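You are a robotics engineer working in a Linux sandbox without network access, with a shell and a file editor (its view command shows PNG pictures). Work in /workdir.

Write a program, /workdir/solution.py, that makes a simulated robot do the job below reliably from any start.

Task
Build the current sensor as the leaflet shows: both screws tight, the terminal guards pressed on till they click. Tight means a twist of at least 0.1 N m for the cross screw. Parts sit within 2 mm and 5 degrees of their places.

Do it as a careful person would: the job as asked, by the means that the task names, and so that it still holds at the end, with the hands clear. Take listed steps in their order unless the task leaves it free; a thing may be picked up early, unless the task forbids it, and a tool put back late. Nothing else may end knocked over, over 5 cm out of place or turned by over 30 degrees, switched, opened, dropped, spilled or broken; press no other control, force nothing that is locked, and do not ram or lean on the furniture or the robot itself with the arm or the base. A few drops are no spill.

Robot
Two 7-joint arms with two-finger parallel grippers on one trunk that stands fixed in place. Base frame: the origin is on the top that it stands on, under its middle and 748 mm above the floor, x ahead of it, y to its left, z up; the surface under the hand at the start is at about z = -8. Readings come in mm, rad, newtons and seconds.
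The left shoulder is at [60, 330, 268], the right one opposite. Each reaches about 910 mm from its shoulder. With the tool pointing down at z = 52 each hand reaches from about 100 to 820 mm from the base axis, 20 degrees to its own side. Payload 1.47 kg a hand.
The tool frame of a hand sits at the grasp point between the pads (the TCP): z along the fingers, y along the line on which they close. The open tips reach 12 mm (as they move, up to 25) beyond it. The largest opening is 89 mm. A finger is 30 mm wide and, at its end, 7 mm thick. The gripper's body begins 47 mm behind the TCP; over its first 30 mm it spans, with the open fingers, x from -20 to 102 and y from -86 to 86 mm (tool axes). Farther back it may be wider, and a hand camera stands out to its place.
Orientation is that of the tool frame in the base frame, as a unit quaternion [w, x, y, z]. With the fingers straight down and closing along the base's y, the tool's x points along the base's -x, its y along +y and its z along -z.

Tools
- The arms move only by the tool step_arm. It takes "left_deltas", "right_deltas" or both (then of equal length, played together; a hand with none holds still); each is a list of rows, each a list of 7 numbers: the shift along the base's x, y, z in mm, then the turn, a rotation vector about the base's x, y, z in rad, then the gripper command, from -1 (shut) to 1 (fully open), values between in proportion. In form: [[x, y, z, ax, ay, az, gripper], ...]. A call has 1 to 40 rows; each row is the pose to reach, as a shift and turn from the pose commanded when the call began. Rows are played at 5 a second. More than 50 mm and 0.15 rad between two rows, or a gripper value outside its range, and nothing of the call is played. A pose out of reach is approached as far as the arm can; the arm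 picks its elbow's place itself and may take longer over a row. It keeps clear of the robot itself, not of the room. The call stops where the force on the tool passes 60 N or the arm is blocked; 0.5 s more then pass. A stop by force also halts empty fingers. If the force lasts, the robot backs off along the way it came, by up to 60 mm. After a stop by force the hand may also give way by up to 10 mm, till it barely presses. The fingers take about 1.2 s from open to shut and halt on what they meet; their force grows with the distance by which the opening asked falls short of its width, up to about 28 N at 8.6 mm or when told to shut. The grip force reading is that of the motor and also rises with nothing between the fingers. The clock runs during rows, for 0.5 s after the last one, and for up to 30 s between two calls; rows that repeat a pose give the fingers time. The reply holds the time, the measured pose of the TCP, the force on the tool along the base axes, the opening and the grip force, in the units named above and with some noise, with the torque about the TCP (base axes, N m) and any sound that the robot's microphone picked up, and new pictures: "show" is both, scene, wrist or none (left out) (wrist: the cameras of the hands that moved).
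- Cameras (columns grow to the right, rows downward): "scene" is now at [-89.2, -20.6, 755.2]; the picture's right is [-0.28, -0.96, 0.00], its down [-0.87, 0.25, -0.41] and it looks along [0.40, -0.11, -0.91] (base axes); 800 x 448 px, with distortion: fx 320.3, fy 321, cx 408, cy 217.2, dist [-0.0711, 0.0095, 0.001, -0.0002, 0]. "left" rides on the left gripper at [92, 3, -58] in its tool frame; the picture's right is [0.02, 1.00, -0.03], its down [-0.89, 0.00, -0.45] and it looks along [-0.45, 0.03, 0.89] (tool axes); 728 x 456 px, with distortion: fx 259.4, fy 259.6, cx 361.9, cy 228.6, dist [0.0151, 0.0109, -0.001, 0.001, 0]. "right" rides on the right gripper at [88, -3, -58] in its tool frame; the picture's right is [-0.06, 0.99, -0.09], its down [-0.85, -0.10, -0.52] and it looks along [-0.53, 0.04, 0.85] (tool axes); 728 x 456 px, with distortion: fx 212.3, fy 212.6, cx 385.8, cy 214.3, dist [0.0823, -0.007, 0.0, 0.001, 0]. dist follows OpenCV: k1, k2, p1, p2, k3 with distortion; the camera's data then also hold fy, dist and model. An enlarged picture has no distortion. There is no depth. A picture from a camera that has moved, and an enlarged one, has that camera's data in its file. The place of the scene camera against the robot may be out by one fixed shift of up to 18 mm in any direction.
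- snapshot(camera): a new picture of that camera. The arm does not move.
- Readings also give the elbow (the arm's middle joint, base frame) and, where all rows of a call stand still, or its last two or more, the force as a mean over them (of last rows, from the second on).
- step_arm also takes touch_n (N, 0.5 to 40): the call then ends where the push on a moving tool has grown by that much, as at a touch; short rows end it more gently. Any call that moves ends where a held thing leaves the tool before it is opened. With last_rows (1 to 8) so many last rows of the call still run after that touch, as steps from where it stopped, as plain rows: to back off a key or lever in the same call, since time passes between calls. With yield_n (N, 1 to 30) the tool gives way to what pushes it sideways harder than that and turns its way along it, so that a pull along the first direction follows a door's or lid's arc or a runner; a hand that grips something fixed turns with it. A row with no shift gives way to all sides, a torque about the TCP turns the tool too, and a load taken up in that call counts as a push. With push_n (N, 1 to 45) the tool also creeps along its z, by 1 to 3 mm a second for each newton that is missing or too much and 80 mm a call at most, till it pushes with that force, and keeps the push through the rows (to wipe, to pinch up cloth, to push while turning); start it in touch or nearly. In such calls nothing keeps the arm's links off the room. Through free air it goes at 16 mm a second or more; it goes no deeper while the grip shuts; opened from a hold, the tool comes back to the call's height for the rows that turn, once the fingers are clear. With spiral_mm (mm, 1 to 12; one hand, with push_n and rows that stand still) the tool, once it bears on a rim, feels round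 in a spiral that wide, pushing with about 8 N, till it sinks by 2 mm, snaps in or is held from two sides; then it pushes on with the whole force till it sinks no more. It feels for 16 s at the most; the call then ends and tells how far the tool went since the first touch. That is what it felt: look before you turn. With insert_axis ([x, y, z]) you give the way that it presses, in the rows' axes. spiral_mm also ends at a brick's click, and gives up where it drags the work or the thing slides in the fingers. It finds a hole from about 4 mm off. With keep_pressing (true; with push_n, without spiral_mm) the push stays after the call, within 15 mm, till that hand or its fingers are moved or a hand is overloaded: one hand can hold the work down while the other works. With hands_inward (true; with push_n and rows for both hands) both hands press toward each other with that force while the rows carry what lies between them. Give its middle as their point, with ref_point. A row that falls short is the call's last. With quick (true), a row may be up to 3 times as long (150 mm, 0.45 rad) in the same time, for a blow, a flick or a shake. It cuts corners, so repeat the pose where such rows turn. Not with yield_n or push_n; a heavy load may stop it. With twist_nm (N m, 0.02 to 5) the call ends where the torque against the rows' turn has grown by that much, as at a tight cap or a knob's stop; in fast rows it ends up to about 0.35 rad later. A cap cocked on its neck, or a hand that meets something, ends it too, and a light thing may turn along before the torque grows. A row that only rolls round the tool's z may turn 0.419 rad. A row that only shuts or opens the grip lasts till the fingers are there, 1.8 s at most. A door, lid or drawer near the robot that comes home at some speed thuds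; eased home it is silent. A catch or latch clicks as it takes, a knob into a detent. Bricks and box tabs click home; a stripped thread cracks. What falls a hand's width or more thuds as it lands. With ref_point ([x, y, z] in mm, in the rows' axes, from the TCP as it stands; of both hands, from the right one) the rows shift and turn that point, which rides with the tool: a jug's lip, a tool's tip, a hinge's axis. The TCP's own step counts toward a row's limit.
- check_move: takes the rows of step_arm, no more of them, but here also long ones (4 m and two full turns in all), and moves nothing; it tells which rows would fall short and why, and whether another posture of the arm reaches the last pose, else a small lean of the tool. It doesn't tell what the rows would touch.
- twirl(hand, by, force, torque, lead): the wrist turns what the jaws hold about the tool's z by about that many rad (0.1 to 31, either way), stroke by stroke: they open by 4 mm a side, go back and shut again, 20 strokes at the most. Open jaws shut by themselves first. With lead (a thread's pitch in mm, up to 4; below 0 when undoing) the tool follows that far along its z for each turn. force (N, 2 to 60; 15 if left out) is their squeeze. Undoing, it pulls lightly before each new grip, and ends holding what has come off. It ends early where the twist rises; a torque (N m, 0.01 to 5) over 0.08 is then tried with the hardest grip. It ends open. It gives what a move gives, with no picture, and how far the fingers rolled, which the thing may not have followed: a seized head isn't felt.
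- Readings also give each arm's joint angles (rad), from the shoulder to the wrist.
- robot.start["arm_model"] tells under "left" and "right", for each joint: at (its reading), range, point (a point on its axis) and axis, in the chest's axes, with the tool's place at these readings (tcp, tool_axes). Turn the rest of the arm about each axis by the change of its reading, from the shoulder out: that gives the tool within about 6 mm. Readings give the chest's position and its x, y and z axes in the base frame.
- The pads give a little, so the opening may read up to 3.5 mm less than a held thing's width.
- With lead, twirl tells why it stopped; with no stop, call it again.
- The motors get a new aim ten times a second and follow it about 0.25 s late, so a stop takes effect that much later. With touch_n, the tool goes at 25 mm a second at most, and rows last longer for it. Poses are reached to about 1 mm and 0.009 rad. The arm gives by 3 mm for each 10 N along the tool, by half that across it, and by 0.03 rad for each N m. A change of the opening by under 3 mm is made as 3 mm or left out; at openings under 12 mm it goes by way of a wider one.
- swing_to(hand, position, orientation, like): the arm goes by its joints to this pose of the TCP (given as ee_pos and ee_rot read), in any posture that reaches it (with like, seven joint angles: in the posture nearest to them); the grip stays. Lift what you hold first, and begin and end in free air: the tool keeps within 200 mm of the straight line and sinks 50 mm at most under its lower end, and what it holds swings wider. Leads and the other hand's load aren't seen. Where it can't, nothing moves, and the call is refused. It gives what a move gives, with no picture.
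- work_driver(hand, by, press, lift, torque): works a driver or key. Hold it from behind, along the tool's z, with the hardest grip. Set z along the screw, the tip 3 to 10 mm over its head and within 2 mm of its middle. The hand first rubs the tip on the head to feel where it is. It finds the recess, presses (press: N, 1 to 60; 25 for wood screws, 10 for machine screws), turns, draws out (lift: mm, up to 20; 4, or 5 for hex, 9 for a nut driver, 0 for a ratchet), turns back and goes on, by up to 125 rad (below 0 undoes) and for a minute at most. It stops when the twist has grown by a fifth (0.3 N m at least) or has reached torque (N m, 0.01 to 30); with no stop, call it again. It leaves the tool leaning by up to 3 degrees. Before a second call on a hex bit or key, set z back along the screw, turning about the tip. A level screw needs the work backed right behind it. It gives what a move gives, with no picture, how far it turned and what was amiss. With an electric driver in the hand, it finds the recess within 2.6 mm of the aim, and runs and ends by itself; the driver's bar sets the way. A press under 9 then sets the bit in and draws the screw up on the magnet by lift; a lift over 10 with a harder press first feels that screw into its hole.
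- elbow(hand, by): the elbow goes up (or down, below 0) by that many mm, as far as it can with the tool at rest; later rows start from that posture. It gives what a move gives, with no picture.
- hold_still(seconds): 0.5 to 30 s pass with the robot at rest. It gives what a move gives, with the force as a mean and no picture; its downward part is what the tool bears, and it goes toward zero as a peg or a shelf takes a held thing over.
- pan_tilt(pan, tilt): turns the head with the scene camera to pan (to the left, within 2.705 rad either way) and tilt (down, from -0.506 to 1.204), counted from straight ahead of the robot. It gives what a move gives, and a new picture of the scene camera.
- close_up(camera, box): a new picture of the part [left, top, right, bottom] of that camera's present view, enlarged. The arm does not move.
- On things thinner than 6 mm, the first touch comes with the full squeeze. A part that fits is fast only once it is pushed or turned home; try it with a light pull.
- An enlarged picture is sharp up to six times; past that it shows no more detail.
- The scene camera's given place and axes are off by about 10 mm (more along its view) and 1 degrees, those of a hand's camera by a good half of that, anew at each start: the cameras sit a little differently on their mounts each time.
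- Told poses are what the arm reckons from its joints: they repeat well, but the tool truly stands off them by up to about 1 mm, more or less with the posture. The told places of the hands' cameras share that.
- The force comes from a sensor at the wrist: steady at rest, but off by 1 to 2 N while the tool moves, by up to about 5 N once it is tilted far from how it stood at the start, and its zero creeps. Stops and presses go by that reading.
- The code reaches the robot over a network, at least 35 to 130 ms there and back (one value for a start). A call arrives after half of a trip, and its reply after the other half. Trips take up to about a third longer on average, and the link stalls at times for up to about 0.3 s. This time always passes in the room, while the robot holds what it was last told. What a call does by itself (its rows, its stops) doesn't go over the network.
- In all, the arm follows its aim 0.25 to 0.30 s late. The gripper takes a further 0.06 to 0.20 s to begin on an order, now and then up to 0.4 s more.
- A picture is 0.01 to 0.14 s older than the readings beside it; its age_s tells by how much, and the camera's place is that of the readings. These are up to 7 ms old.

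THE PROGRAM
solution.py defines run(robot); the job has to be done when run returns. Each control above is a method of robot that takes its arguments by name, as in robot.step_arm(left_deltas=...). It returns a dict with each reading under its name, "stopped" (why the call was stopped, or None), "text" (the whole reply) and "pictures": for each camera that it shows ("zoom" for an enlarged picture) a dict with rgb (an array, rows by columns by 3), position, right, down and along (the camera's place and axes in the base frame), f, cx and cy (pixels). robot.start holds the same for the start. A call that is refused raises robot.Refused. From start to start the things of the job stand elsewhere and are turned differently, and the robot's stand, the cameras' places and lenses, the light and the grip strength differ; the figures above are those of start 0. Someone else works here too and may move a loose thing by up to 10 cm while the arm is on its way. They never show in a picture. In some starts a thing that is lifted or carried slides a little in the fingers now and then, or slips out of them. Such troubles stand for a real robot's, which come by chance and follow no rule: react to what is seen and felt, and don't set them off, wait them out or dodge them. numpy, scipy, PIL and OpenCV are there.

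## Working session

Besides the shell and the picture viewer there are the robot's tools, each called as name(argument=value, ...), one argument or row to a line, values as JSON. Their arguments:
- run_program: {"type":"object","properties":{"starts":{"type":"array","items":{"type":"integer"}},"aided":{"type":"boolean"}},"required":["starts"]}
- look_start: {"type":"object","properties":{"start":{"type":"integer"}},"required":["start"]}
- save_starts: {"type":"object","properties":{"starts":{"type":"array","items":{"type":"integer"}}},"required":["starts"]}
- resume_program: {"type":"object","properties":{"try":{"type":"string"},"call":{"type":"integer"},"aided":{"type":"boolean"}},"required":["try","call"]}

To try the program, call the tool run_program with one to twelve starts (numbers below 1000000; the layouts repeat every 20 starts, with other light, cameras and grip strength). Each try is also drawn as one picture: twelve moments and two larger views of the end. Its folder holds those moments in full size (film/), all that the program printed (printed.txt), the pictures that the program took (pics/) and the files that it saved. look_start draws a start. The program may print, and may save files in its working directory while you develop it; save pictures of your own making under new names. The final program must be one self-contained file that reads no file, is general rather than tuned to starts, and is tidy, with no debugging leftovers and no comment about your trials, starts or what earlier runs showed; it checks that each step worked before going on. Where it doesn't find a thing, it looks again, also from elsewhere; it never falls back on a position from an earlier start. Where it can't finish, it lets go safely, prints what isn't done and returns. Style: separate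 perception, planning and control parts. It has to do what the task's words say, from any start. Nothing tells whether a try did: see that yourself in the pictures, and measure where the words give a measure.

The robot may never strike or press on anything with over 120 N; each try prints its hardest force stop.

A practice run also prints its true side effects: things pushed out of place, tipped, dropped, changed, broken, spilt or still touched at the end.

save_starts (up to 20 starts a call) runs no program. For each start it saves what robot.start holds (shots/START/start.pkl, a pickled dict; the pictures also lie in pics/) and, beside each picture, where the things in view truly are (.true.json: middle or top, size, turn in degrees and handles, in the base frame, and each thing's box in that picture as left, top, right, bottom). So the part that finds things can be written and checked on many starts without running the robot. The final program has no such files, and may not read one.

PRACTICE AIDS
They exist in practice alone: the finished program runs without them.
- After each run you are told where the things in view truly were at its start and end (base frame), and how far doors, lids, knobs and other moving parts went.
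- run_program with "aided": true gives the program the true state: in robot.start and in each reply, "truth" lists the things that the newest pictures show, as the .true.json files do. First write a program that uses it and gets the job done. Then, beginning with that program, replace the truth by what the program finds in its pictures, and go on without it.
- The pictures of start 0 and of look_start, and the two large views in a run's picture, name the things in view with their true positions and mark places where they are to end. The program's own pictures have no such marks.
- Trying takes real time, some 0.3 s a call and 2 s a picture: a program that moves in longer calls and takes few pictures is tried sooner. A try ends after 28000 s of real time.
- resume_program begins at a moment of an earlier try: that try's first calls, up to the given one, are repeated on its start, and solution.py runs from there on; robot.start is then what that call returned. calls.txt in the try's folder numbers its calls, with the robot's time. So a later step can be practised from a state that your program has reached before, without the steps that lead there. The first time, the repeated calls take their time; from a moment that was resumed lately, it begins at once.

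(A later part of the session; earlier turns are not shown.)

```bash
cd /workdir && cat src/00_head.py src/10_geom.py src/15_shape.py src/16_models.py src/17_kinds.py
```

```text
"""Builds the current sensor: cores, bars, sensing blocks, board, hood, screws, terminal guards."""
import functools
import itertools
import operator

import cv2
import numpy as np
from scipy import ndimage
from scipy.optimize import least_squares
from scipy.spatial import ConvexHull, cKDTree
from scipy.spatial.distance import cdist
from scipy.spatial.transform import Rotation
# ----------------------------------------------------------------------------------------------
# Geometry (poses are 4 x 4 matrices, lengths in mm)
# ----------------------------------------------------------------------------------------------

EX, EY, EZ = np.eye(3)
QUARTER = np.pi / 2
first = operator.itemgetter(0)


def best_of(scored, count):
    return sorted(scored, key=first, reverse=True)[:count]


def unit(v):
    v = np.asarray(v, float)
    return v / (np.linalg.norm(v, axis=-1, keepdims=True) + 1e-12)


def norm(v):
    return float(np.linalg.norm(v))


def wrap(angle, period=2 * np.pi):
    return (angle + period / 2) % period - period / 2


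def rot(vector):
    return cv2.Rodrigues(np.asarray(vector, float))[0]


def rotvec(matrix):
    return Rotation.from_matrix(matrix[:3, :3]).as_rotvec()


def pose(position=(0, 0, 0), rotation=None):
    T = np.eye(4)
    T[:3, 3] = position
    if rotation is not None:
        T[:3, :3] = rotation
    return T


def turn(vector):
    return pose(rotation=rot(vector))


def inverse(T):
    return pose(-T[:3, :3].T @ T[:3, 3], T[:3, :3].T)


def apply(T, points):
    return np.asarray(points, float) @ T[:3, :3].T + T[:3, 3]


def shifted(T, shift):
    return pose(T[:3, 3] + shift, T[:3, :3])


def heading(T):
    return float(np.arctan2(T[1, 0], T[0, 0]))


def tilt(T):
    return float(np.arccos(np.clip(T[2, 2], -1, 1)))


def difference(A, B):
    """The shift and the rotation vector that lead from pose A to pose B."""
    return B[:3, 3] - A[:3, 3], rotvec(B[:3, :3] @ A[:3, :3].T)


def tool_down(position, yaw, pitch=0.0):
    """A tool pose with the fingers down and its x along yaw; pitch leans the hand away from its camera."""
    return pose(position, rot(EZ * yaw) @ rot(EY * -pitch) @ np.diag([1.0, -1.0, -1.0]))
# ----------------------------------------------------------------------------------------------
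# Models of the things
# ----------------------------------------------------------------------------------------------

class Shape:
    """A rigid thing as convex solids, with samples of the edges that a camera can see on it."""

    def __init__(self, spacing=2.0, fringe=-0.06, roughness=0.25):
        self.spacing, self.fringe, self.roughness = spacing, fringe, roughness
        self.points, self.tangents = np.zeros((0, 3)), np.zeros((0, 3))
        self.rounds = np.zeros((0, 4))
        self.solids, self.corners = [], []

    def _fractions(self, length, least=1):
        n = max(least, int(length / self.spacing + 0.371))
        return (np.arange(n) + 0.5) / n

    def _add(self, points, tangents):
        self.points = np.vstack([self.points, points])
        self.tangents = np.vstack([self.tangents, np.broadcast_to(tangents, points.shape)])

    def line(self, a, b):
        a, b = np.array(a, float), np.array(b, float)
        self._add(a + self._fractions(norm(b - a))[:, None] * (b - a), unit(b - a))

    def loop(self, corners):
        for a, b in zip(corners, np.roll(corners, 1, 0)):
            self.line(a, b)

    def circle(self, x, y, z, radius):
        angles = 2 * np.pi * self._fractions(2 * np.pi * radius, 12)
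        ring = np.stack([np.cos(angles), np.sin(angles), 0 * angles], 1)
        self._add((x, y, z) + radius * ring, np.cross(EZ, ring))

    def solid(self, corners):
        corners = np.array(corners, float)
        self.solids.append(np.unique(ConvexHull(corners).equations.round(6), axis=0))
        self.corners.append(corners)

    def prism(self, outline, low, high, edges="tbs"):
        """An upright solid; edges names those that show: t(op), b(ottom), s(ides)."""
        bottom, top = lifted(outline, low), lifted(outline, high)
        self.solid([*bottom, *top])
        if "t" in edges:
            self.loop(top)
        if "b" in edges:
            self.loop(bottom)
        if "s" in edges:
            for a, b in zip(bottom, top):
                self.line(a, b)

    def cylinder(self, x, y, low, high, radius, top_radius=None, edges="ts"):
        top_radius = radius if top_radius is None else top_radius
        self.solid([*lifted(disc(x, y, radius), low), *lifted(disc(x, y, top_radius), high)])
        if "t" in edges:
            self.circle(x, y, high, top_radius)
        if "b" in edges:
            self.circle(x, y, low, radius)
        if "s" in edges:
            a, b = np.array([x, y, low, radius]), np.array([x, y, high, top_radius])
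            self.rounds = np.vstack([self.rounds, a + self._fractions(high - low, 2)[:, None] * (b - a)])

    def scaled(self, scale):
        copy = Shape(self.spacing, self.fringe, self.roughness)
        copy.points, copy.tangents, copy.rounds = self.points * scale, self.tangents, self.rounds * scale
        copy.solids = [planes * (1, 1, 1, scale) for planes in self.solids]
        copy.corners = [corners * scale for corners in self.corners]
        return copy

    def bounds(self):
        corners = np.vstack(self.corners)
        return np.array([corners.min(0), corners.max(0)])

    @property
    def box(self):
        return np.array(box_corners(*self.bounds.T))

    def edges(self, eye):
        """Edge samples and their tangents, with the outlines of round parts as seen from eye."""
        centres, radii = self.rounds[:, :3], self.rounds[:, 3:]
        side = radii * unit(np.cross(EZ, eye - centres))
        return (np.vstack([self.points, centres + side, centres - side]),
                np.vstack([self.tangents, np.tile(EZ, (2 * len(centres), 1))]))

    def hides(self, points, eye, grown):
        """Which points lie behind the solids, grown by so many mm, as seen from eye."""
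        hidden = np.zeros(len(points), bool)
        for planes in self.solids:
            far = planes[:, :3] @ eye + planes[:, 3] - grown
            if far.max() < 0:
                continue
            near = points @ planes[:, :3].T + planes[:, 3] - grown
            crossing = near / np.where(np.abs(near - far) < 1e-9, 1e-9, near - far)
            enters = np.where(near > 0, np.where(far > 0, 2, crossing), 0).max(1)
            leaves = np.where((far > 0) & (near <= 0), crossing, 1).min(1)
            hidden |= enters < leaves
        return hidden

    def distance(self, points):
        """About how far points lie outside the solids (below 0: inside)."""
        return np.min([(points @ planes[:, :3].T + planes[:, 3]).max(-1) for planes in self.solids], 0)


def lifted(outline, z):
    return np.array([(x, y, z) for x, y in outline], float)


def disc(x, y, radius):
    return [(x + radius * np.cos(a), y + radius * np.sin(a)) for a in np.arange(12) * np.pi / 6]


def rectangle(half_x, half_y, x=0.0, y=0.0, chamfer=0.0):
    corners = []
    for k, (sx, sy) in enumerate(((1, 1), (-1, 1), (-1, -1), (1, -1))):
        pair = [(x + sx * half_x, y + sy * (half_y - chamfer)), (x + sx * (half_x - chamfer), y + sy * half_y)]
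        corners += pair[::-1 if k % 2 else 1] if chamfer else pair[:1]
    return corners
SIGNS = (-1, 1)

# Sizes at scale 1. The base's x runs along it, its y toward the two pins, its z up from its underside.
PITCH, STUD_Y, PIN, SCREW_X = 42.52, 41.6, (21.26, 14.18), 70.4
FLOOR_Z, PEDESTAL_Z, STUD_Z, LEDGE_Z, TOWER_Z = 3.8, 10.45, 23.16, 28.3, 32.43
BAR_THICKNESS, GUARD_HEIGHT, HOOD_HEIGHT, HOOD_WALL, HOOD_PAD = 3.75, 13.0, 21.6, 2.84, 5.65
CONNECTOR_Y, CONNECTOR_RADIUS = -7.55, 7.0
HEAD_RADIUS, HEAD_HEIGHT, SHANK = 5.15, 3.8, 11.33
PLATE_THICKNESS = 10.0
FULL_GAP = 88.8


def base_shape():
    s = Shape(2.5)
    s.prism(rectangle(81.2, 49.08), 0, FLOOR_Z, "t")
    for x in (-PITCH, 0, PITCH):
        s.loop(lifted(rectangle(17.05, 10.73, x), 7.93))
        s.loop(lifted(rectangle(15.3, 8.75, x), 7.93))
        for k in SIGNS:
            s.prism(rectangle(8.34, 7.89, x, k * 40.21), FLOOR_Z, PEDESTAL_Z, "ts")
            s.cylinder(x, k * STUD_Y, PEDESTAL_Z + 4, STUD_Z - 1, 2.82, edges="s")
            s.circle(x, k * STUD_Y, STUD_Z, 1.89)
    for k in SIGNS:
        s.cylinder(k * PIN[0], PIN[1], FLOOR_Z, LEDGE_Z, 3.73)
        s.cylinder(k * PIN[0], PIN[1], LEDGE_Z, 33.0, 1.86, edges="s")
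        s.prism(rectangle(7.12, 23.26, k * SCREW_X, 0, 1.9), FLOOR_Z, TOWER_Z, "ts")
        s.prism(rectangle(1.79, 20.69, k * 61.48), FLOOR_Z, LEDGE_Z, "ts")
        s.circle(k * SCREW_X, 0, TOWER_Z - 0.6, 2.9)
    return s


def fixture_shape():
    """The blue plate with its frame; the origin lies on the plate, under the base."""
    s = Shape(4.0)
    x, y = 87.55, 53.45
    s.prism(rectangle(x + 24.5, y + 12.5), -PLATE_THICKNESS, 0, "t")
    s.loop(lifted(rectangle(x, y), 4.55))
    s.loop(lifted(rectangle(x + 8.82, y + 8.82, chamfer=3.08), 4.55))
    for k in SIGNS:
        s.prism(rectangle(4.4, y + 5.7, k * (x + 4.41)), 0, 4.55, "")
        s.prism(rectangle(x + 5.7, 4.4, 0, k * (y + 4.41)), 0, 4.55, "")
        for j in SIGNS:
            s.cylinder(k * (x + 16.79), j * (y + 0.67), 0, 2.62, 4.38, edges="t")
    return s


def core_shape():
    s = Shape(1.0)
    x, y, gap, floor, top = 14.12, 7.52, 8.52, 5.62, 22.65
    outline = [(-x, 0), (x, 0), (x, top), (gap, top), (gap, floor), (-gap, floor), (-gap, top), (-x, top)]
    for k in SIGNS:
        s.loop([(a, k * y, b) for a, b in outline])
        s.prism(rectangle((x - gap) / 2, y, k * (x + gap) / 2), 0, top, "")
    for a, b in outline:
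        s.line((a, -y, b), (a, y, b))
    s.prism(rectangle(x, y), 0, floor, "")
    return s


def bar_shape():
    s = Shape(1.5)
    s.prism(rectangle(50.17, 7.64, chamfer=1.9), 0, BAR_THICKNESS, "tb")
    for k in SIGNS:
        for z in (0, BAR_THICKNESS):
            s.circle(k * STUD_Y, 0, z, 3.1)
    return s


def block_shape():
    s = Shape(1.0)
    for k in SIGNS:
        s.prism(rectangle(12.15, 1.2, 0, k * 9.04), 0.2, 13.35)
    s.prism(rectangle(8.12, 7.84), 0, 13.6, "tb")
    for x in (-4.26, 0, 4.26):
        s.loop(lifted(rectangle(1.19, 3.8, x), 13.6))
    return s


def board_shape():
    s = Shape(2.0)
    s.prism(rectangle(62.45, 20.79, chamfer=1.9), 0, 1.9, "t")
    for k in SIGNS:
        s.circle(k * PIN[0], PIN[1], 1.9, 2.24)
        s.prism(rectangle(3.88, 2.88, k * 42.45, -1.89), 1.9, 2.88, "t")
    s.cylinder(0, CONNECTOR_Y, 1.9, 17.8, CONNECTOR_RADIUS, edges="s")
    for radius in (4.75, 6.15):
        s.circle(0, CONNECTOR_Y, 19.1, radius)
    return s


def hood_shape():
    s = Shape(2.5)
    x, y = 80.83, 26.5
    s.prism(rectangle(x, y), HOOD_HEIGHT - HOOD_WALL, HOOD_HEIGHT, "t")
    s.circle(0, CONNECTOR_Y, HOOD_HEIGHT, 8.34)
    for k in SIGNS:
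        s.circle(k * SCREW_X, 0, HOOD_HEIGHT, 3.27)
        s.prism(rectangle(x, HOOD_WALL / 2, 0, k * (y - HOOD_WALL / 2)), 0, HOOD_HEIGHT, "")
        s.line((-x, k * y, 0), (x, k * y, 0))
        for j in SIGNS:
            s.line((j * x, k * y, 0), (j * x, k * y, HOOD_HEIGHT))
    return s


def guard_shape():
    s = Shape(1.5)
    s.prism(rectangle(54.2, 6.55, chamfer=1.9), 0, GUARD_HEIGHT)
    for x in (-PITCH, 0, PITCH):
        s.circle(x, 0, 0, 3.25)
    return s


def screw_shape():
    """The origin lies under the head, z points from the tip to the head."""
    s = Shape(0.6)
    s.cylinder(0, 0, 0, HEAD_HEIGHT - 1, HEAD_RADIUS, edges="sb")
    s.cylinder(0, 0, HEAD_HEIGHT - 1, HEAD_HEIGHT, HEAD_RADIUS, 4.07, edges="t")
    s.cylinder(0, 0, 1 - SHANK, 0, 2.79, edges="s")
    s.cylinder(0, 0, -SHANK, 1 - SHANK, 1.94, 2.79, edges="b")
    return s


def driver_shape():
    """The origin lies at the handle's front end, z points from the tip to the handle."""
    s = Shape(2.0, roughness=1.0)
    profile = [(2, 11.0), (7, 12.2), (17, 11.2), (24, 11.6), (44, 14.8), (64, 15.4), (88, 15.5), (97, 12.5), (102, 5.0)]
    for (low, radius), (high, top_radius) in zip(profile, profile[1:]):
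        s.cylinder(0, 0, low, high, radius, top_radius, "st" if high == 24 else "s")
    s.circle(0, 0, 85.5, 15.6)
    s.cylinder(0, 0, -92, 2, 2.6, edges="s")
    return s


def rack_shape(half_span, half_length, height):
    s = Shape(2.5)
    for k in SIGNS:
        s.prism(rectangle(4.0, half_length, k * half_span), 0, height)
    s.prism(rectangle(half_span - 4.0, 4.0), 0, 4.0, "tb")
    return s


def holder_shape():
    s = Shape(1.5)
    s.prism(rectangle(34.1, 13.3, chamfer=1.9), 0, 13.25, "tb")
    for k in SIGNS:
        s.circle(k * 17.0, 0, 12.5, 3.2)
    return s


def tip_reach(gap):
    """How far the fingertips reach beyond the TCP at this opening."""
    return np.sqrt(55.0 ** 2 - (gap / 2 - 9.0) ** 2) - 30.0


def fingers_shape():
    """The pads and plates of the fully open fingers, in the tool frame."""
    s = Shape(1.0)
    for k, (face, half, end, radius) in itertools.product(SIGNS, ((44.7, 14.8, 10.45, 2.9), (51.72, 16.07, 11.86, 4.2))):
        arc = [(half - radius * (1 - np.cos(a)), end - radius * (1 - np.sin(a))) for a in np.linspace(0, np.pi / 2, 4)]
        outline = [(half, -18), *arc, *[(-x, z) for x, z in arc[::-1]], (-half, -18)]
        front, back = ([(x, k * y, z) for x, z in outline] for y in (face, 46.4))
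        s.solid(front + back)
        for a, b in [*zip(front, front[1:]), (front[3], back[3])]:
            s.line(a, b)
    return s


def box_corners(x, y, z):
    return list(itertools.product(x, y, z))


def hand_boxes(gap):
    """The gripper as boxes in the tool frame: finger plates, their backs, links, body and camera."""
    tip, boxes = tip_reach(gap), []
    for x, y, z in (((-16, 16), (0, 7), (tip - 40, tip)), ((-8, 8), (7, 13.5), (tip - 40, tip - 8)),
                    ((-15, 15), (1, 34), (-50, tip - 41))):
        boxes += [(x, sorted(k * (gap / 2 + v) for v in y), z) for k in SIGNS]
    width = 62 + 0.27 * gap
    return boxes + [((-22, 22), (-54, 54), (-80, -47)), ((-10, 10), (-width, width), (-90, -40)),
                    ((-40, 40), (-50, 50), (-165, -80)), ((66, 104), (-20, 20), (-96, -56))]


@functools.lru_cache(None)
def hand_shape(gap):
    s = Shape(fringe=0.7)
    s.gap = gap  # DEV
    for box in hand_boxes(gap):
        s.solid(box_corners(*box))
    return s
NONE = (0, 0)
HALF_TURN = turn(np.pi * EZ)


class Kind:
    """A kind of thing: its model, how it looks from above and how it may lie.

    A pattern lists frames round one middle: colour, weight, outer half sizes and inner half sizes.
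    A rest is a height and a turn; odd rests are those of a thing that has tumbled.
    """

    def __init__(self, name, count, shape, pattern, rests=((0, (0, 0, 0)),), odd_rests=(), same=(HALF_TURN,), sized=True):
        self.name, self.count, self.shape, self.pattern, self.sized = name, count, shape, pattern, sized
        self.rests, self.odd_rests = rests, odd_rests
        self.colour = pattern[0][0]
        self.symmetries = [np.eye(4), *same]
        self.small = np.ptp(shape.bounds, axis=0).max() < 40


def rack_kind(name, half_span, half_length, height):
    rails = (half_span + 4, half_length), (half_span - 4, 99)
    pattern = (("light", 1.2, *rails), ("light", -0.6, (half_span - 8, half_length), (99, 8)),
               ("light", -0.6, (half_span + 18, half_length + 14), (half_span + 10, half_length + 6)))
    return Kind(name, 1, rack_shape(half_span, half_length, height), pattern, sized=False)


SCREW_LEAN = 1.32
ON_OTHER_FACES = [(0, k * QUARTER * EX) for k in (1, 2)] + [(0, QUARTER * EY)]
CORE = Kind("core", 3, core_shape(),
            (("other", 1, (11, 8), NONE), ("other", -0.7, (31, 28), (23, 20)), ("blue", -1, (11, 8), NONE),
             ("warm", -1, (11, 8), NONE), ("light", -0.35, (11, 8), NONE)), odd_rests=ON_OTHER_FACES)
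BAR = Kind("bar", 3, bar_shape(), (("warm", 1, (47, 5), NONE), ("warm", -0.6, (60, 15), (53, 10))),
           [(0, 0 * EY), (12, 0 * EY), (0, 0.13 * EY), (0, -0.13 * EY), (0, 0.21 * EY), (0, -0.21 * EY)],
           [(0, k * angle * EX) for k in SIGNS for angle in (0.6, 0.95)] + [(0, QUARTER * EX)],
           (HALF_TURN, turn(np.pi * EX), turn(np.pi * EY)))
BLOCK = Kind("sensing block", 3, block_shape(), (("blue", 1.1, (11, 9), NONE), ("blue", -1, (27, 25), (20, 18))),
             odd_rests=ON_OTHER_FACES)
BOARD = Kind("board", 1, board_shape(), (("laminate", 1.2, (60, 19), NONE), ("laminate", -1, (71, 29), (65, 23))),
             [(0, 0 * EY), (4, 0 * EY), (10, 0 * EY)] + [(0, k * v) for k in SIGNS for v in (0.1 * EY, 0.17 * EX)],
             same=())
HOOD = Kind("hood", 1, hood_shape(), (("light", 1, (78, 24), NONE), ("light", -0.9, (100, 46), (92, 38))), same=())
SCREW = Kind("screw", 2, screw_shape(),
             (("other", 1.1, (4, 4), NONE), ("other", -0.8, (16, 16), (11, 11)), ("blue", -1, (4, 4), NONE),
              ("warm", -1, (4, 4), NONE)), [(0, SCREW_LEAN * EY)], [(0, np.pi * EY)], same=())
GUARD = Kind("terminal guard", 2, guard_shape(), (("warm", 1, (52, 6), NONE), ("warm", -0.6, (66, 19), (59, 13))),
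             odd_rests=[(0, k * 0.11 * EY) for k in SIGNS] + [(10, 0 * EY)])
DRIVER = Kind("screwdriver", 1, driver_shape().scaled(0.99),
              (("dark", 0.5, (28, 11), NONE), ("warm", 0.7, (50, 8), (34, 99)), ("warm", -1, (25, 11), NONE)),
              [(0, QUARTER * EY)], same=())
HOLDER = Kind("screw holder", 1, holder_shape(), (("light", 1, (32, 12), NONE), ("light", -1.5, (47, 27), (40, 20))),
              sized=False)
KINDS = (rack_kind("bar rack", 28.1, 62.2, 12.0), rack_kind("board rack", 45.1, 20.0, 10.0), HOLDER, DRIVER,
         HOOD, BOARD, GUARD, BAR, BLOCK, CORE, SCREW)
FIXTURE_PATTERN = (("dark", 0.3, (78, 46), NONE), ("blue", -0.4, (78, 46), NONE), ("light", 0.25, (96, 62), (88, 54)),
                   ("dark", -0.2, (96, 62), (88, 54)), ("blue", 0.45, (111, 60), (98, 60)),
                   ("blue", -0.3, (125, 80), (114, 72)))
```

```bash
cd /workdir && cat src/18_world.py src/20_picture.py src/22_colour.py
```

```text
CERTAIN, SURE, LIKELY, ODD_REST_DOUBT = 0.68, 0.55, 0.33, 0.12


class Thing:
    """A thing on the table: its kind, its model and the pose in which it was last seen."""

    def __init__(self, kind, shape, T, trust=1.0):
        self.kind, self.shape, self.pose, self.trust = kind, shape, T, trust
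        self.seat = None

    @property
    def centre(self):
        return apply(self.pose, np.mean(self.shape.bounds, 0))

    @property
    def radius(self):
        return norm(np.diff(self.shape.bounds, axis=0)) / 2

    @property
    def screen(self):
        return self.shape, self.pose


def box_distance(points, low, high):
    outside = np.maximum(np.subtract(low, points), points - high)
    return np.linalg.norm(np.maximum(outside, 0), axis=-1) + np.minimum(outside.max(-1), 0)


def post_distance(points, x, y, radius, top):
    return np.maximum(np.hypot(points[..., 0] - x, points[..., 1] - y) - radius, points[..., 2] - top)


def mast_distance(points):
    """How far points are from the mast that bears the scene camera, with its foot and bracket."""
    lean = -0.14 * np.maximum(points[..., 2] - 100, 0)
    return np.min([post_distance(points, 0, 0, 50, 38), post_distance(points, 0, 0, 37, 100),
                   box_distance(points, (-105, -21, 80), (75, 21, 107)), post_distance(points, lean, 0, 28, 900),
                   np.linalg.norm(points - (-110, 0, 760), axis=-1) - 90], 0)


def column_distance(points, sides=SIGNS):
    """How far points are from the columns on which the arms stand."""
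    return np.min([[post_distance(points, 60, 330 * k, 52, 330), post_distance(points, 60, 330 * k, 64, 25),
                    post_distance(points, -5, 330 * k, 45, 70),
                    box_distance(points, (-30, 330 * k - 66, -20), (137, 330 * k + 66, 0))] for k in sides], (0, 1))


class Backdrop:
    """The leaflet, the bins and the shelves behind the fixture, as a field of distances in the fixture's frame."""

    STEP, NEAREST, SHELVES = 10.0, 130.0, 430.0
    X, Y, Z = np.arange(-750, 751, STEP), np.arange(-100, 451, STEP), np.arange(-10, 401, STEP)

    def __init__(self, front=165.0, bins=False):
        """For each x, front tells at which y the table ends being free, and bins whether a bin stands there."""
        depth = self.Y - np.broadcast_to(front, self.X.shape)[:, None]
        heights = np.where(np.reshape(bins, (-1, 1)), 100, np.minimum(1.5 * depth, 290))
        heights = np.where(self.Y >= self.SHELVES, 1e3, np.where(depth < 0, -99, heights))
        self.field = ndimage.distance_transform_edt(self.Z > heights[..., None], self.STEP) - 3

    def distance(self, points):
        cells = (np.reshape(points, (-1, 3)) - (self.X[0], self.Y[0], self.Z[0])) / self.STEP
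        return ndimage.map_coordinates(self.field, cells.T, order=1, mode="nearest").reshape(np.shape(points)[:-1])


class World:
    """What is known about the table and the things on it."""

    def __init__(self):
        self.table = -5.0
        self.scale = 1.0
        self.fixture, self.base = Thing(None, fixture_shape(), np.eye(4)), Thing(None, base_shape(), np.eye(4))
        self.things = [self.fixture, self.base]
        self.backdrop = Backdrop()

    def resize(self, scale):
        self.base.shape = self.base.shape.scaled(scale / self.scale)
        self.scale = scale

    def shape(self, kind):
        return kind.shape.scaled(self.scale if kind.sized else 1.0)

    def loose(self, kind):
        return [thing for thing in self.things if thing.kind is kind and thing.seat is None]

    def fitted(self):
        return [thing for thing in self.things if thing.seat is not None]

    def near(self, point, reach, skip=()):
        return [t for t in self.things if t not in skip and norm(t.centre - point) < reach + t.radius]

    def move_base(self, T):
        self.base.pose = T
        for thing in self.fitted():
            thing.pose = T @ thing.seat

    def backdrop_distance(self, points):
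        return self.backdrop.distance(apply(inverse(self.fixture.pose), points))

    def is_open(self, point):
        """Whether a part could lie at this point of the table."""
        point = np.append(point[:2], self.table)
        free = min(mast_distance(point), column_distance(point), self.backdrop_distance(point), point[0] + 40)
        return free > 3 and abs(apply(inverse(self.fixture.pose), point)[0]) < 620

    def room_distance(self, points):
        """How far points are from the table top and from all that is tall, but for the arms."""
        return np.min([points[..., 2] - self.table, mast_distance(points), self.backdrop_distance(points)], 0)

    def distance(self, points, skip=()):
        """How far points are from the room, the arms' columns and the boxes round the things."""
        found = np.minimum(self.room_distance(points), column_distance(points))
        low = points[..., 2] < self.table + 130
        for thing in self.things:
            if thing not in skip and low.any():
                local = apply(inverse(thing.pose), points[low])
                found[low] = np.minimum(found[low], box_distance(local, *thing.shape.bounds))
        return found
# ----------------------------------------------------------------------------------------------
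# Perception: pictures and the fit of edge models to them
# ----------------------------------------------------------------------------------------------

class Picture:
    """A picture with its lens and the pose of its camera."""

    DIRECTIONS = 8

    def __init__(self, data, camera, name):
        self.rgb = data["rgb"]
        self.camera = camera
        self.name = name
        self.focal = np.array([data["f"], data.get("fy", data["f"])], float)
        self.centre = np.array([data["cx"], data["cy"]], float)
        self.dist = np.array(data.get("dist", np.zeros(5)), float)
        self.size = np.array(self.rgb.shape[1::-1])
        self.screens, self.balls = [], np.zeros((0, 4))
        self._cache = {}

    @property
    def eye(self):
        return self.camera[:3, 3]

    def pixels(self, local):
        """Pixels of points given in the camera's frame; points out of sight land far outside."""
        depth = local[..., 2:]
        p = local[..., :2] / np.maximum(depth, 1e-3)
        if self.dist.any():
            k1, k2, p1, p2, k3 = self.dist
            x, y = p[..., :1], p[..., 1:]
            r2 = np.minimum(x * x + y * y, 5.0)
            p = p * (1 + r2 * (k1 + r2 * (k2 + r2 * k3))) + (r2 < 5) * np.concatenate(
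                [2 * p1 * x * y + p2 * (r2 + 2 * x * x), p1 * (r2 + 2 * y * y) + 2 * p2 * x * y], -1)
        return np.where(depth > 1, np.clip(p * self.focal + self.centre, -1e4, 1e4), -1e4)

    def project(self, points):
        return self.pixels(apply(inverse(self.camera), points))

    def contains(self, pixels, margin=0):
        return ((pixels >= margin) & (pixels <= self.size - 1 - margin)).all(-1)

    def rays(self, pixels):
        p = (np.asarray(pixels, float) - self.centre) / self.focal
        if self.dist.any():
            p = cv2.undistortPoints(p.reshape(-1, 1, 2), np.eye(3), self.dist).reshape(p.shape)
        return unit(np.concatenate([p, np.ones_like(p[..., :1])], -1)) @ self.camera[:3, :3].T

    def at_height(self, pixels, z):
        rays = self.rays(pixels)
        return self.eye + rays * (z - self.eye[2]) / np.minimum(rays[..., 2:], -1e-3)

    def density(self, point):
        """Pixels for each mm at that point."""
        return self.focal[0] / max(apply(inverse(self.camera), point)[2], 20.0)

    def spread(self, point, length):
        """A length at that point in pixels, rounded to one of a few steps."""
        return min((2, 3, 4, 6, 9, 13), key=lambda n: abs(n - length * self.density(point)))

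    def colours(self, points, image=None):
        return lookup(self.rgb if image is None else image, self.project(points))

    def tones(self, blur):
        """The picture on a scale on which edges between dark faces count, too."""
        key = ("tones", blur)
        if key not in self._cache:
            smooth = cv2.GaussianBlur(self.rgb.astype(np.float32), (0, 0), blur)
            self._cache[key] = smooth
        return self._cache[key]

    def edge_maps(self, spread):
        """For each direction of a normal, how clearly an edge runs within spread pixels (0 to 1)."""
        key = ("edges", spread)
        if key not in self._cache:
            tones = self.tones(1.0)
            level = np.sqrt(tones.mean(2) + 20) / 12
            gx, gy = (cv2.Sobel(tones, cv2.CV_32F, *d, scale=1 / 8) for d in ((1, 0), (0, 1)))
            xx, yy, xy = (gx * gx).sum(2), (gy * gy).sum(2), (gx * gy).sum(2)
            power = (xx + yy) / level ** 2
            strength = power / (power + 25 + 6 * np.median(power[::4, ::4]))
            angle = np.arctan2(2 * xy, xx - yy)
            disc = cv2.getStructuringElement(cv2.MORPH_ELLIPSE, (spread // 2 * 2 + 1,) * 2)
            maps = []
            for k in range(self.DIRECTIONS):
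                match = np.maximum(np.cos(angle - np.float32(2 * np.pi * k / self.DIRECTIONS)), 0) ** 3
                maps.append(cv2.GaussianBlur(cv2.dilate(strength * match, disc), (0, 0), 0.3 + spread / 2))
            self._cache[key] = np.stack(maps)
        return self._cache[key]

    def cropped(self, points, margin):
        """The part of the picture round these points."""
        pixels, rim = self.project(points), margin * self.density(np.mean(points, 0))
        low = np.clip(pixels.min(0) - rim, 0, self.size - 16).astype(int)
        high = np.clip(pixels.max(0) + rim, low + 16, self.size).astype(int)
        (f, fy), (cx, cy) = self.focal, self.centre - low
        data = dict(rgb=self.rgb[low[1]:high[1], low[0]:high[0]], f=f, fy=fy, cx=cx, cy=cy, dist=self.dist)
        part = Picture(data, self.camera, self.name)
        part.screens = self.screens
        return part


def pieced(tiles, whole):
    """Joins enlarged pictures taken from one place, each as bright as it is in the whole view."""
    f = np.median([t.focal[0] for t in tiles])
    low = np.floor(np.min([-t.centre / t.focal * f for t in tiles], 0))
    size = np.ceil(np.max([(t.size - t.centre) / t.focal * f for t in tiles], 0) - low).astype(int)
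    rgb = np.zeros((size[1], size[0], 3), np.uint8)
    for t in tiles:
        ratio = f / t.focal
        warp = np.column_stack([np.diag(ratio), -t.centre * ratio - low])
        probes = np.array(list(itertools.product(np.linspace(0.05, 0.95, 20), repeat=2))) * t.size
        gain = np.median((whole.colours(t.eye + 1e3 * t.rays(probes)) + 1.0) / (lookup(t.rgb, probes) + 1.0), 0)
        evened = np.clip(t.rgb * gain.astype(np.float32), 1, 255).astype(np.uint8)
        cv2.warpAffine(evened, warp, size.tolist(), rgb, cv2.INTER_LINEAR, cv2.BORDER_TRANSPARENT)
    joined = Picture(dict(rgb=rgb, f=f, cx=-low[0], cy=-low[1]), whole.camera, whole.name)
    joined.screens, joined.balls = whole.screens, whole.balls
    return joined


def lookup(image, pixels):
    """The image's values at these pixels, interpolated."""
    flat = np.asarray(pixels, np.float32).reshape(-1, 2)
    padded = np.zeros((len(flat) // 1024 + 1, 1024, 2), np.float32)
    padded.reshape(-1, 2)[:len(flat)] = flat
    values = cv2.remap(image, padded, None, cv2.INTER_LINEAR, borderMode=cv2.BORDER_REPLICATE)
    return values.reshape(-1, *image.shape[2:])[:len(flat)].reshape(*np.shape(pixels)[:-1], *image.shape[2:])


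def unscreened(picture, points, screens=()):
    """Which points the camera sees past the hands and past the screens, given as (shape, pose)."""
    seen = picture.contains(picture.project(points), 3)
    for shape, T in [*picture.screens, *screens]:
        back = inverse(T)
        seen[seen] = ~shape.hides(apply(back, points[seen]), apply(back, picture.eye), shape.fringe)
    return seen


def visible_edges(picture, shape, T, screens=()):
    """The edge samples of a shape at pose T that the picture shows: their places and pixel normals."""
    eye = apply(inverse(T), picture.eye)
    points, tangents = shape.edges(eye)
    seen = ~shape.hides(points, eye, -0.06)
    seen[seen] = unscreened(picture, apply(T, points[seen]), screens)
    seen &= np.abs((unit(points - eye) * tangents).sum(1)) < 0.96
    points, tangents = points[seen], tangents[seen]
    along = unit(picture.project(apply(T, points + 0.1 * tangents)) - picture.project(apply(T, points)))
    return points, along @ np.array([[0.0, 1.0], [-1.0, 0.0]])


def edge_candidates(picture, pixels, normals, reach, count=4):
    """The clearest colour steps along each normal: their offsets in pixels and their clarity (0 to 1)."""
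    step = max(reach / 20, 0.5)
    blur = 0.7 if step < 0.8 else 1.0 if step < 1.6 else 2.0
    offsets = np.arange(-np.ceil(reach / step) - 2, np.ceil(reach / step) + 3) * step
    across = np.stack([-normals[:, 1], normals[:, 0]], 1)
    line = pixels[:, None] + offsets[:, None] * normals[:, None]
    profile = np.mean([lookup(picture.tones(blur), line + k * across[:, None]) for k in (-1.5, 0, 1.5)], 0)
    slope = np.linalg.norm(profile[:, 2:] - profile[:, :-2], axis=2) / (2 * step)
    before, here, after = slope[:, :-2], slope[:, 1:-1], slope[:, 2:]
    contrast = here * np.hypot(blur, 0.8) / np.sqrt(profile[:, 2:-2].mean(2) + 20)
    peaks = np.where((here > before) & (here >= after) & picture.contains(line[:, 2:-2], 1), contrast, 0)
    exact = offsets[2:-2] + step * np.clip(0.5 * (before - after) / np.minimum(before - 2 * here + after, -1e-6), -1, 1)
    best = np.argsort(-peaks, 1)[:, :count]
    peaks = np.take_along_axis(peaks, best, 1)
    clarity = peaks ** 2 / (peaks ** 2 + 0.4 ** 2) * np.sqrt(peaks / (peaks[:, :1] + 1e-9))
    return np.take_along_axis(exact, best, 1), np.where(peaks > 0.12, clarity, 0)


class Sighting:
    """The edge samples of one shape in one picture, each with the colour steps found near it."""

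    def __init__(self, picture, shape, T, reach, screens=()):
        self.picture = picture
        self.points, self.normals = visible_edges(picture, shape, T, screens)
        self.density = picture.density(apply(T, self.points.mean(0) if len(self.points) else np.zeros(3)))
        self.pixels = picture.project(apply(T, self.points))
        self.offsets, self.clarity = edge_candidates(picture, self.pixels, self.normals,
                                                     max(reach * self.density, 2.5))

    def moved(self, local):
        """How far the samples lie from where they were, along their normals, in pixels."""
        return ((self.picture.pixels(local) - self.pixels) * self.normals).sum(1)

    def match(self, moved, tolerance):
        """For each sample the way to the likeliest colour step in pixels, and the trust in it."""
        gaps = self.offsets - moved[:, None]
        trust = self.clarity * np.exp(-0.5 * (gaps / max(tolerance * self.density, 0.8)) ** 2)
        best = trust.argmax(1)[:, None]
        return np.take_along_axis(gaps, best, 1)[:, 0], np.take_along_axis(trust, best, 1)[:, 0]


def settle(sightings, model, x, sigma, tolerance):
    """Gauss-Newton steps on x (prior: 0, give or take sigma); model(x) gives each sighting's camera points."""
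    moved = [s.moved(p) for s, p in zip(sightings, model(x))]
    free = np.flatnonzero(sigma > 0)
    columns = []
    for i in free:
        nudge = np.eye(len(x))[i] * sigma[i] * 1e-3
        columns.append(np.concatenate([s.moved(p) - m for s, p, m in zip(sightings, model(x + nudge), moved)]) * 1e3)
    J = np.stack(columns, 1)
    cuts = np.cumsum([len(m) for m in moved])[:-1]
    start, change = x[free] / sigma[free], np.zeros(len(free))
    for width in tolerance * np.array([1.6, 1.3, 1.0, 1.0]):
        gaps, weights = [], []
        for s, m, d in zip(sightings, moved, np.split(J @ change, cuts)):
            gap, trust = s.match(m + d, width)
            gaps.append(gap)
            weights.append(trust / (1 + (max(width, 0.2) * s.density) ** 2))
        weighted = J.T * np.concatenate(weights)
        information = weighted @ J + np.eye(len(free))
        change += np.linalg.solve(information, weighted @ np.concatenate(gaps) - start - change)
    x, doubt = x.copy(), np.zeros(len(x))
    x[free] += change * sigma[free]
    doubt[free] = np.sqrt(np.diag(np.linalg.inv(information))) * sigma[free]
    return x, doubt


def nudged(T, x):
    """Pose T shifted by x[:3] and turned by x[3:6], in its own axes."""
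    return T @ pose(x[:3], rot(x[3:6]))


class Fit:
    """A pose found in pictures, with the share of the model's edges that they confirm."""

    def __init__(self, T, support, doubt):
        self.pose, self.support, self.doubt = T, support, doubt


def support(sightings, points, tolerance):
    """The share of the edges that the pictures confirm; edges of rare directions count for more."""
    trust = np.concatenate([s.match(s.moved(p), tolerance)[1] for s, p in zip(sightings, points)])
    bins = []
    for k, s in enumerate(sightings):
        directions = (s.normals @ (1, 1j)) ** 2
        bins.append(4 * k + np.round(np.angle(directions * directions.sum().conjugate()) / QUARTER).astype(int) % 4)
    bins = np.concatenate(bins)
    weights = (np.bincount(bins)[bins] + 8.0) ** -0.5
    return float(trust @ weights / max(weights.sum(), 4))


def fit_pose(pictures, shape, prior, sigma, reach=2.0, screens=(), frame=None):
    """Refines a pose; sigma tells how far it may be off along and about the axes of frame (else: of the base)."""
    frame = pose(apply(prior, shape.bounds.mean(0))) if frame is None else frame
    inside, x = inverse(frame) @ prior, np.zeros(6)
    while True:
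        sightings = [Sighting(p, shape, nudged(frame, x) @ inside, reach, screens) for p in pictures]

        def model(x):
            return [apply(inverse(s.picture.camera) @ nudged(frame, x) @ inside, s.points) for s in sightings]

        x, doubt = settle(sightings, model, x, np.asarray(sigma, float), reach / 3)
        if reach <= 0.6:
            break
        reach = max(reach * 0.55, 0.6)
    return Fit(nudged(frame, x) @ inside, support(sightings, model(x), shape.roughness), doubt)


def best_shift(picture, shape, T, reach, screens=(), spread=2):
    """Slides the shape's edges over the picture: the best score and the pose, at the same height, that gives it."""
    points, normals = visible_edges(picture, shape, T, screens)
    origin = picture.project(T[:3, 3])
    if len(points) < 12:
        return 0.0, T
    thin = len(points) // 250 + 1
    pixels = np.round(picture.project(apply(T, points[::thin]))).astype(int)
    bins = np.round(np.arctan2(normals[::thin, 1], normals[::thin, 0]) / np.pi * Picture.DIRECTIONS).astype(int)
    n = int(np.ceil(reach * picture.density(T[:3, 3]) / spread))
    steps = np.arange(-n, n + 1) * spread
    columns = np.clip(pixels[:, :1] + steps, 0, picture.size[0] - 1)
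    rows = np.clip(pixels[:, 1:] + steps, 0, picture.size[1] - 1)
    maps = picture.edge_maps(spread)
    scores = maps[bins[:, None, None] % Picture.DIRECTIONS, rows[:, :, None], columns[:, None, :]].mean(0)
    row, column = np.unravel_index(scores.argmax(), scores.shape)
    return float(scores.max()), pose(picture.at_height(origin + (steps[column], steps[row]), T[2, 3]), T[:3, :3])
# ----------------------------------------------------------------------------------------------
# Perception: finding things by their colour and outline
# ----------------------------------------------------------------------------------------------

def ramp(values, low, high):
    return np.clip((values - low) / (high - low), 0, 1)


class PlanView:
    """A picture laid out on a level plane, with a map (0 to 1) for each kind of colour."""

    def __init__(self, picture, low, high, z, step):
        self.picture, self.z, self.step = picture, z, step
        xs, ys = (np.arange(a, b, step) for a, b in zip(low, high))
        self.points = np.stack([*np.meshgrid(xs, ys), np.full((len(ys), len(xs)), z)], -1)
        pixels = picture.project(self.points)
        self.rgb = lookup(cv2.blur(picture.rgb, (3, 3)), pixels).astype(np.float32)
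        self.shown = picture.contains(pixels) & self.rgb.any(2)
        r, g, b = np.moveaxis(self.rgb, 2, 0)
        greenness = (g - r) / (g + r + 20)
        self.mat = self.mat_colour(self.shown & (greenness > 0.1) & (g > 0.85 * b))
        mat_r, mat_g, _ = np.moveaxis(self.mat, 2, 0)
        green = ramp(greenness * (mat_g + mat_r + 20) / np.maximum(mat_g - mat_r, 5), 0.35, 0.75)
        blue = ramp((b - g) / (b + g + 20), 0.06, 0.2) * ramp((b - r) / (b + r + 20), 0.1, 0.25)
        warm = ramp((r - b) / (r + b + 20), 0.14, 0.28) * ramp((r - g) / (r + g + 20), 0.0, 0.04)
        grey = (1 - green) * (1 - blue) * (1 - warm)
        ratios = np.log((self.rgb + 12) / (self.mat + 12))
        tint = np.hypot(ratios[..., 0] - ratios[..., 1], ratios[..., 2] - ratios[..., 1])
        value = self.rgb.max(2) / mat_g
        maps = dict(blue=blue, warm=warm, grey=grey, light=grey * ramp(value, 0.65, 0.95),
                    dark=ramp(value, 0.8, 0.55) * (1 - blue) * (1 - warm),
                    other=ramp(np.hypot(tint, 0.6 * ratios[..., 1]), 0.1, 0.28))
        maps["laminate"] = maps["other"] * ramp(greenness, 0.05, 0.12) * (1 - blue) * ramp(value, 1.2, 1.0)
        self.maps = {name: (values * self.shown).astype(np.float32) for name, values in maps.items()}

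    def mat_colour(self, greenish):
        """The colour that the bare mat has at each place, with its shadows and its sheen."""
        typical = np.median(self.rgb[greenish], 0) if greenish.any() else np.array([60, 150, 110], np.float32)
        ratios = np.log((self.rgb + 12) / (typical + 12))
        bare = greenish & (np.abs(ratios[..., 2] - ratios[..., 1]) < 0.14) & (ratios[..., 1] > -0.9)
        size = np.maximum(np.array(bare.shape[::-1]) * self.step // 8, 2).astype(int).tolist()
        sums = cv2.resize(np.dstack([self.rgb, np.ones_like(bare)]) * bare[..., None], size, interpolation=cv2.INTER_AREA)
        sums = cv2.GaussianBlur(sums, (0, 0), 3.5) + 0.01 * np.append(typical, 1)
        return cv2.resize((sums[..., :3] / sums[..., 3:]).astype(np.float32), bare.shape[::-1])

    def blank(self, *things):
        """Takes what these things cover out of the colour maps."""
        for thing in things:
            for corners in thing.shape.corners:
                rays = apply(thing.pose, corners) - self.picture.eye
                shadow = self.picture.eye + rays * (self.z - self.picture.eye[2]) / np.minimum(rays[:, 2:], -1)
                cells = cv2.convexHull(np.round((shadow - self.points[0, 0])[:, :2] / self.step).astype(np.int32))
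                for values in self.maps.values():
                    cv2.fillConvexPoly(values, cells, 0)

    def matches(self, pattern, yaws, scale=1.0):
        """For each place the best score of the pattern, and its yaw."""
        n = int(max(np.hypot(*outer) for _, _, outer, _ in pattern) * scale / self.step) + 1
        xs, ys = np.meshgrid(*[np.arange(-n, n + 1) * self.step / scale] * 2)
        best, best_yaw = np.full(self.shown.shape, -9.0), np.zeros(self.shown.shape)
        for yaw in yaws:
            u, v = np.abs(xs * np.cos(yaw) + ys * np.sin(yaw)), np.abs(ys * np.cos(yaw) - xs * np.sin(yaw))
            kernels = {}
            for colour, weight, *sizes in pattern:
                outer, inner = (ramp(np.minimum(a - u, b - v) / self.step, -0.5, 0.5) * (a > 0) for a, b in sizes)
                frame = np.maximum(outer - inner, 0)
                kernels[colour] = kernels.get(colour, 0) + weight * frame / frame.sum()
            score = sum(cv2.filter2D(self.maps[c], -1, k, borderType=cv2.BORDER_CONSTANT) for c, k in kernels.items())
            best_yaw[score > best] = yaw
            best = np.maximum(best, score)
        return best, best_yaw

    def peaks(self, pattern, yaws, scale, least, apart, count):
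        """The best places of a pattern, as scores and poses."""
        score, yaw = self.matches(pattern, yaws, scale)
        tops = (score == ndimage.maximum_filter(score, int(2 * apart / self.step) | 1)) & (score > least)
        cells = sorted(map(tuple, np.argwhere(tops)), key=lambda cell: -score[cell])[:count]
        return [(float(score[cell]), pose(self.points[cell], rot(EZ * yaw[cell]))) for cell in cells]
```

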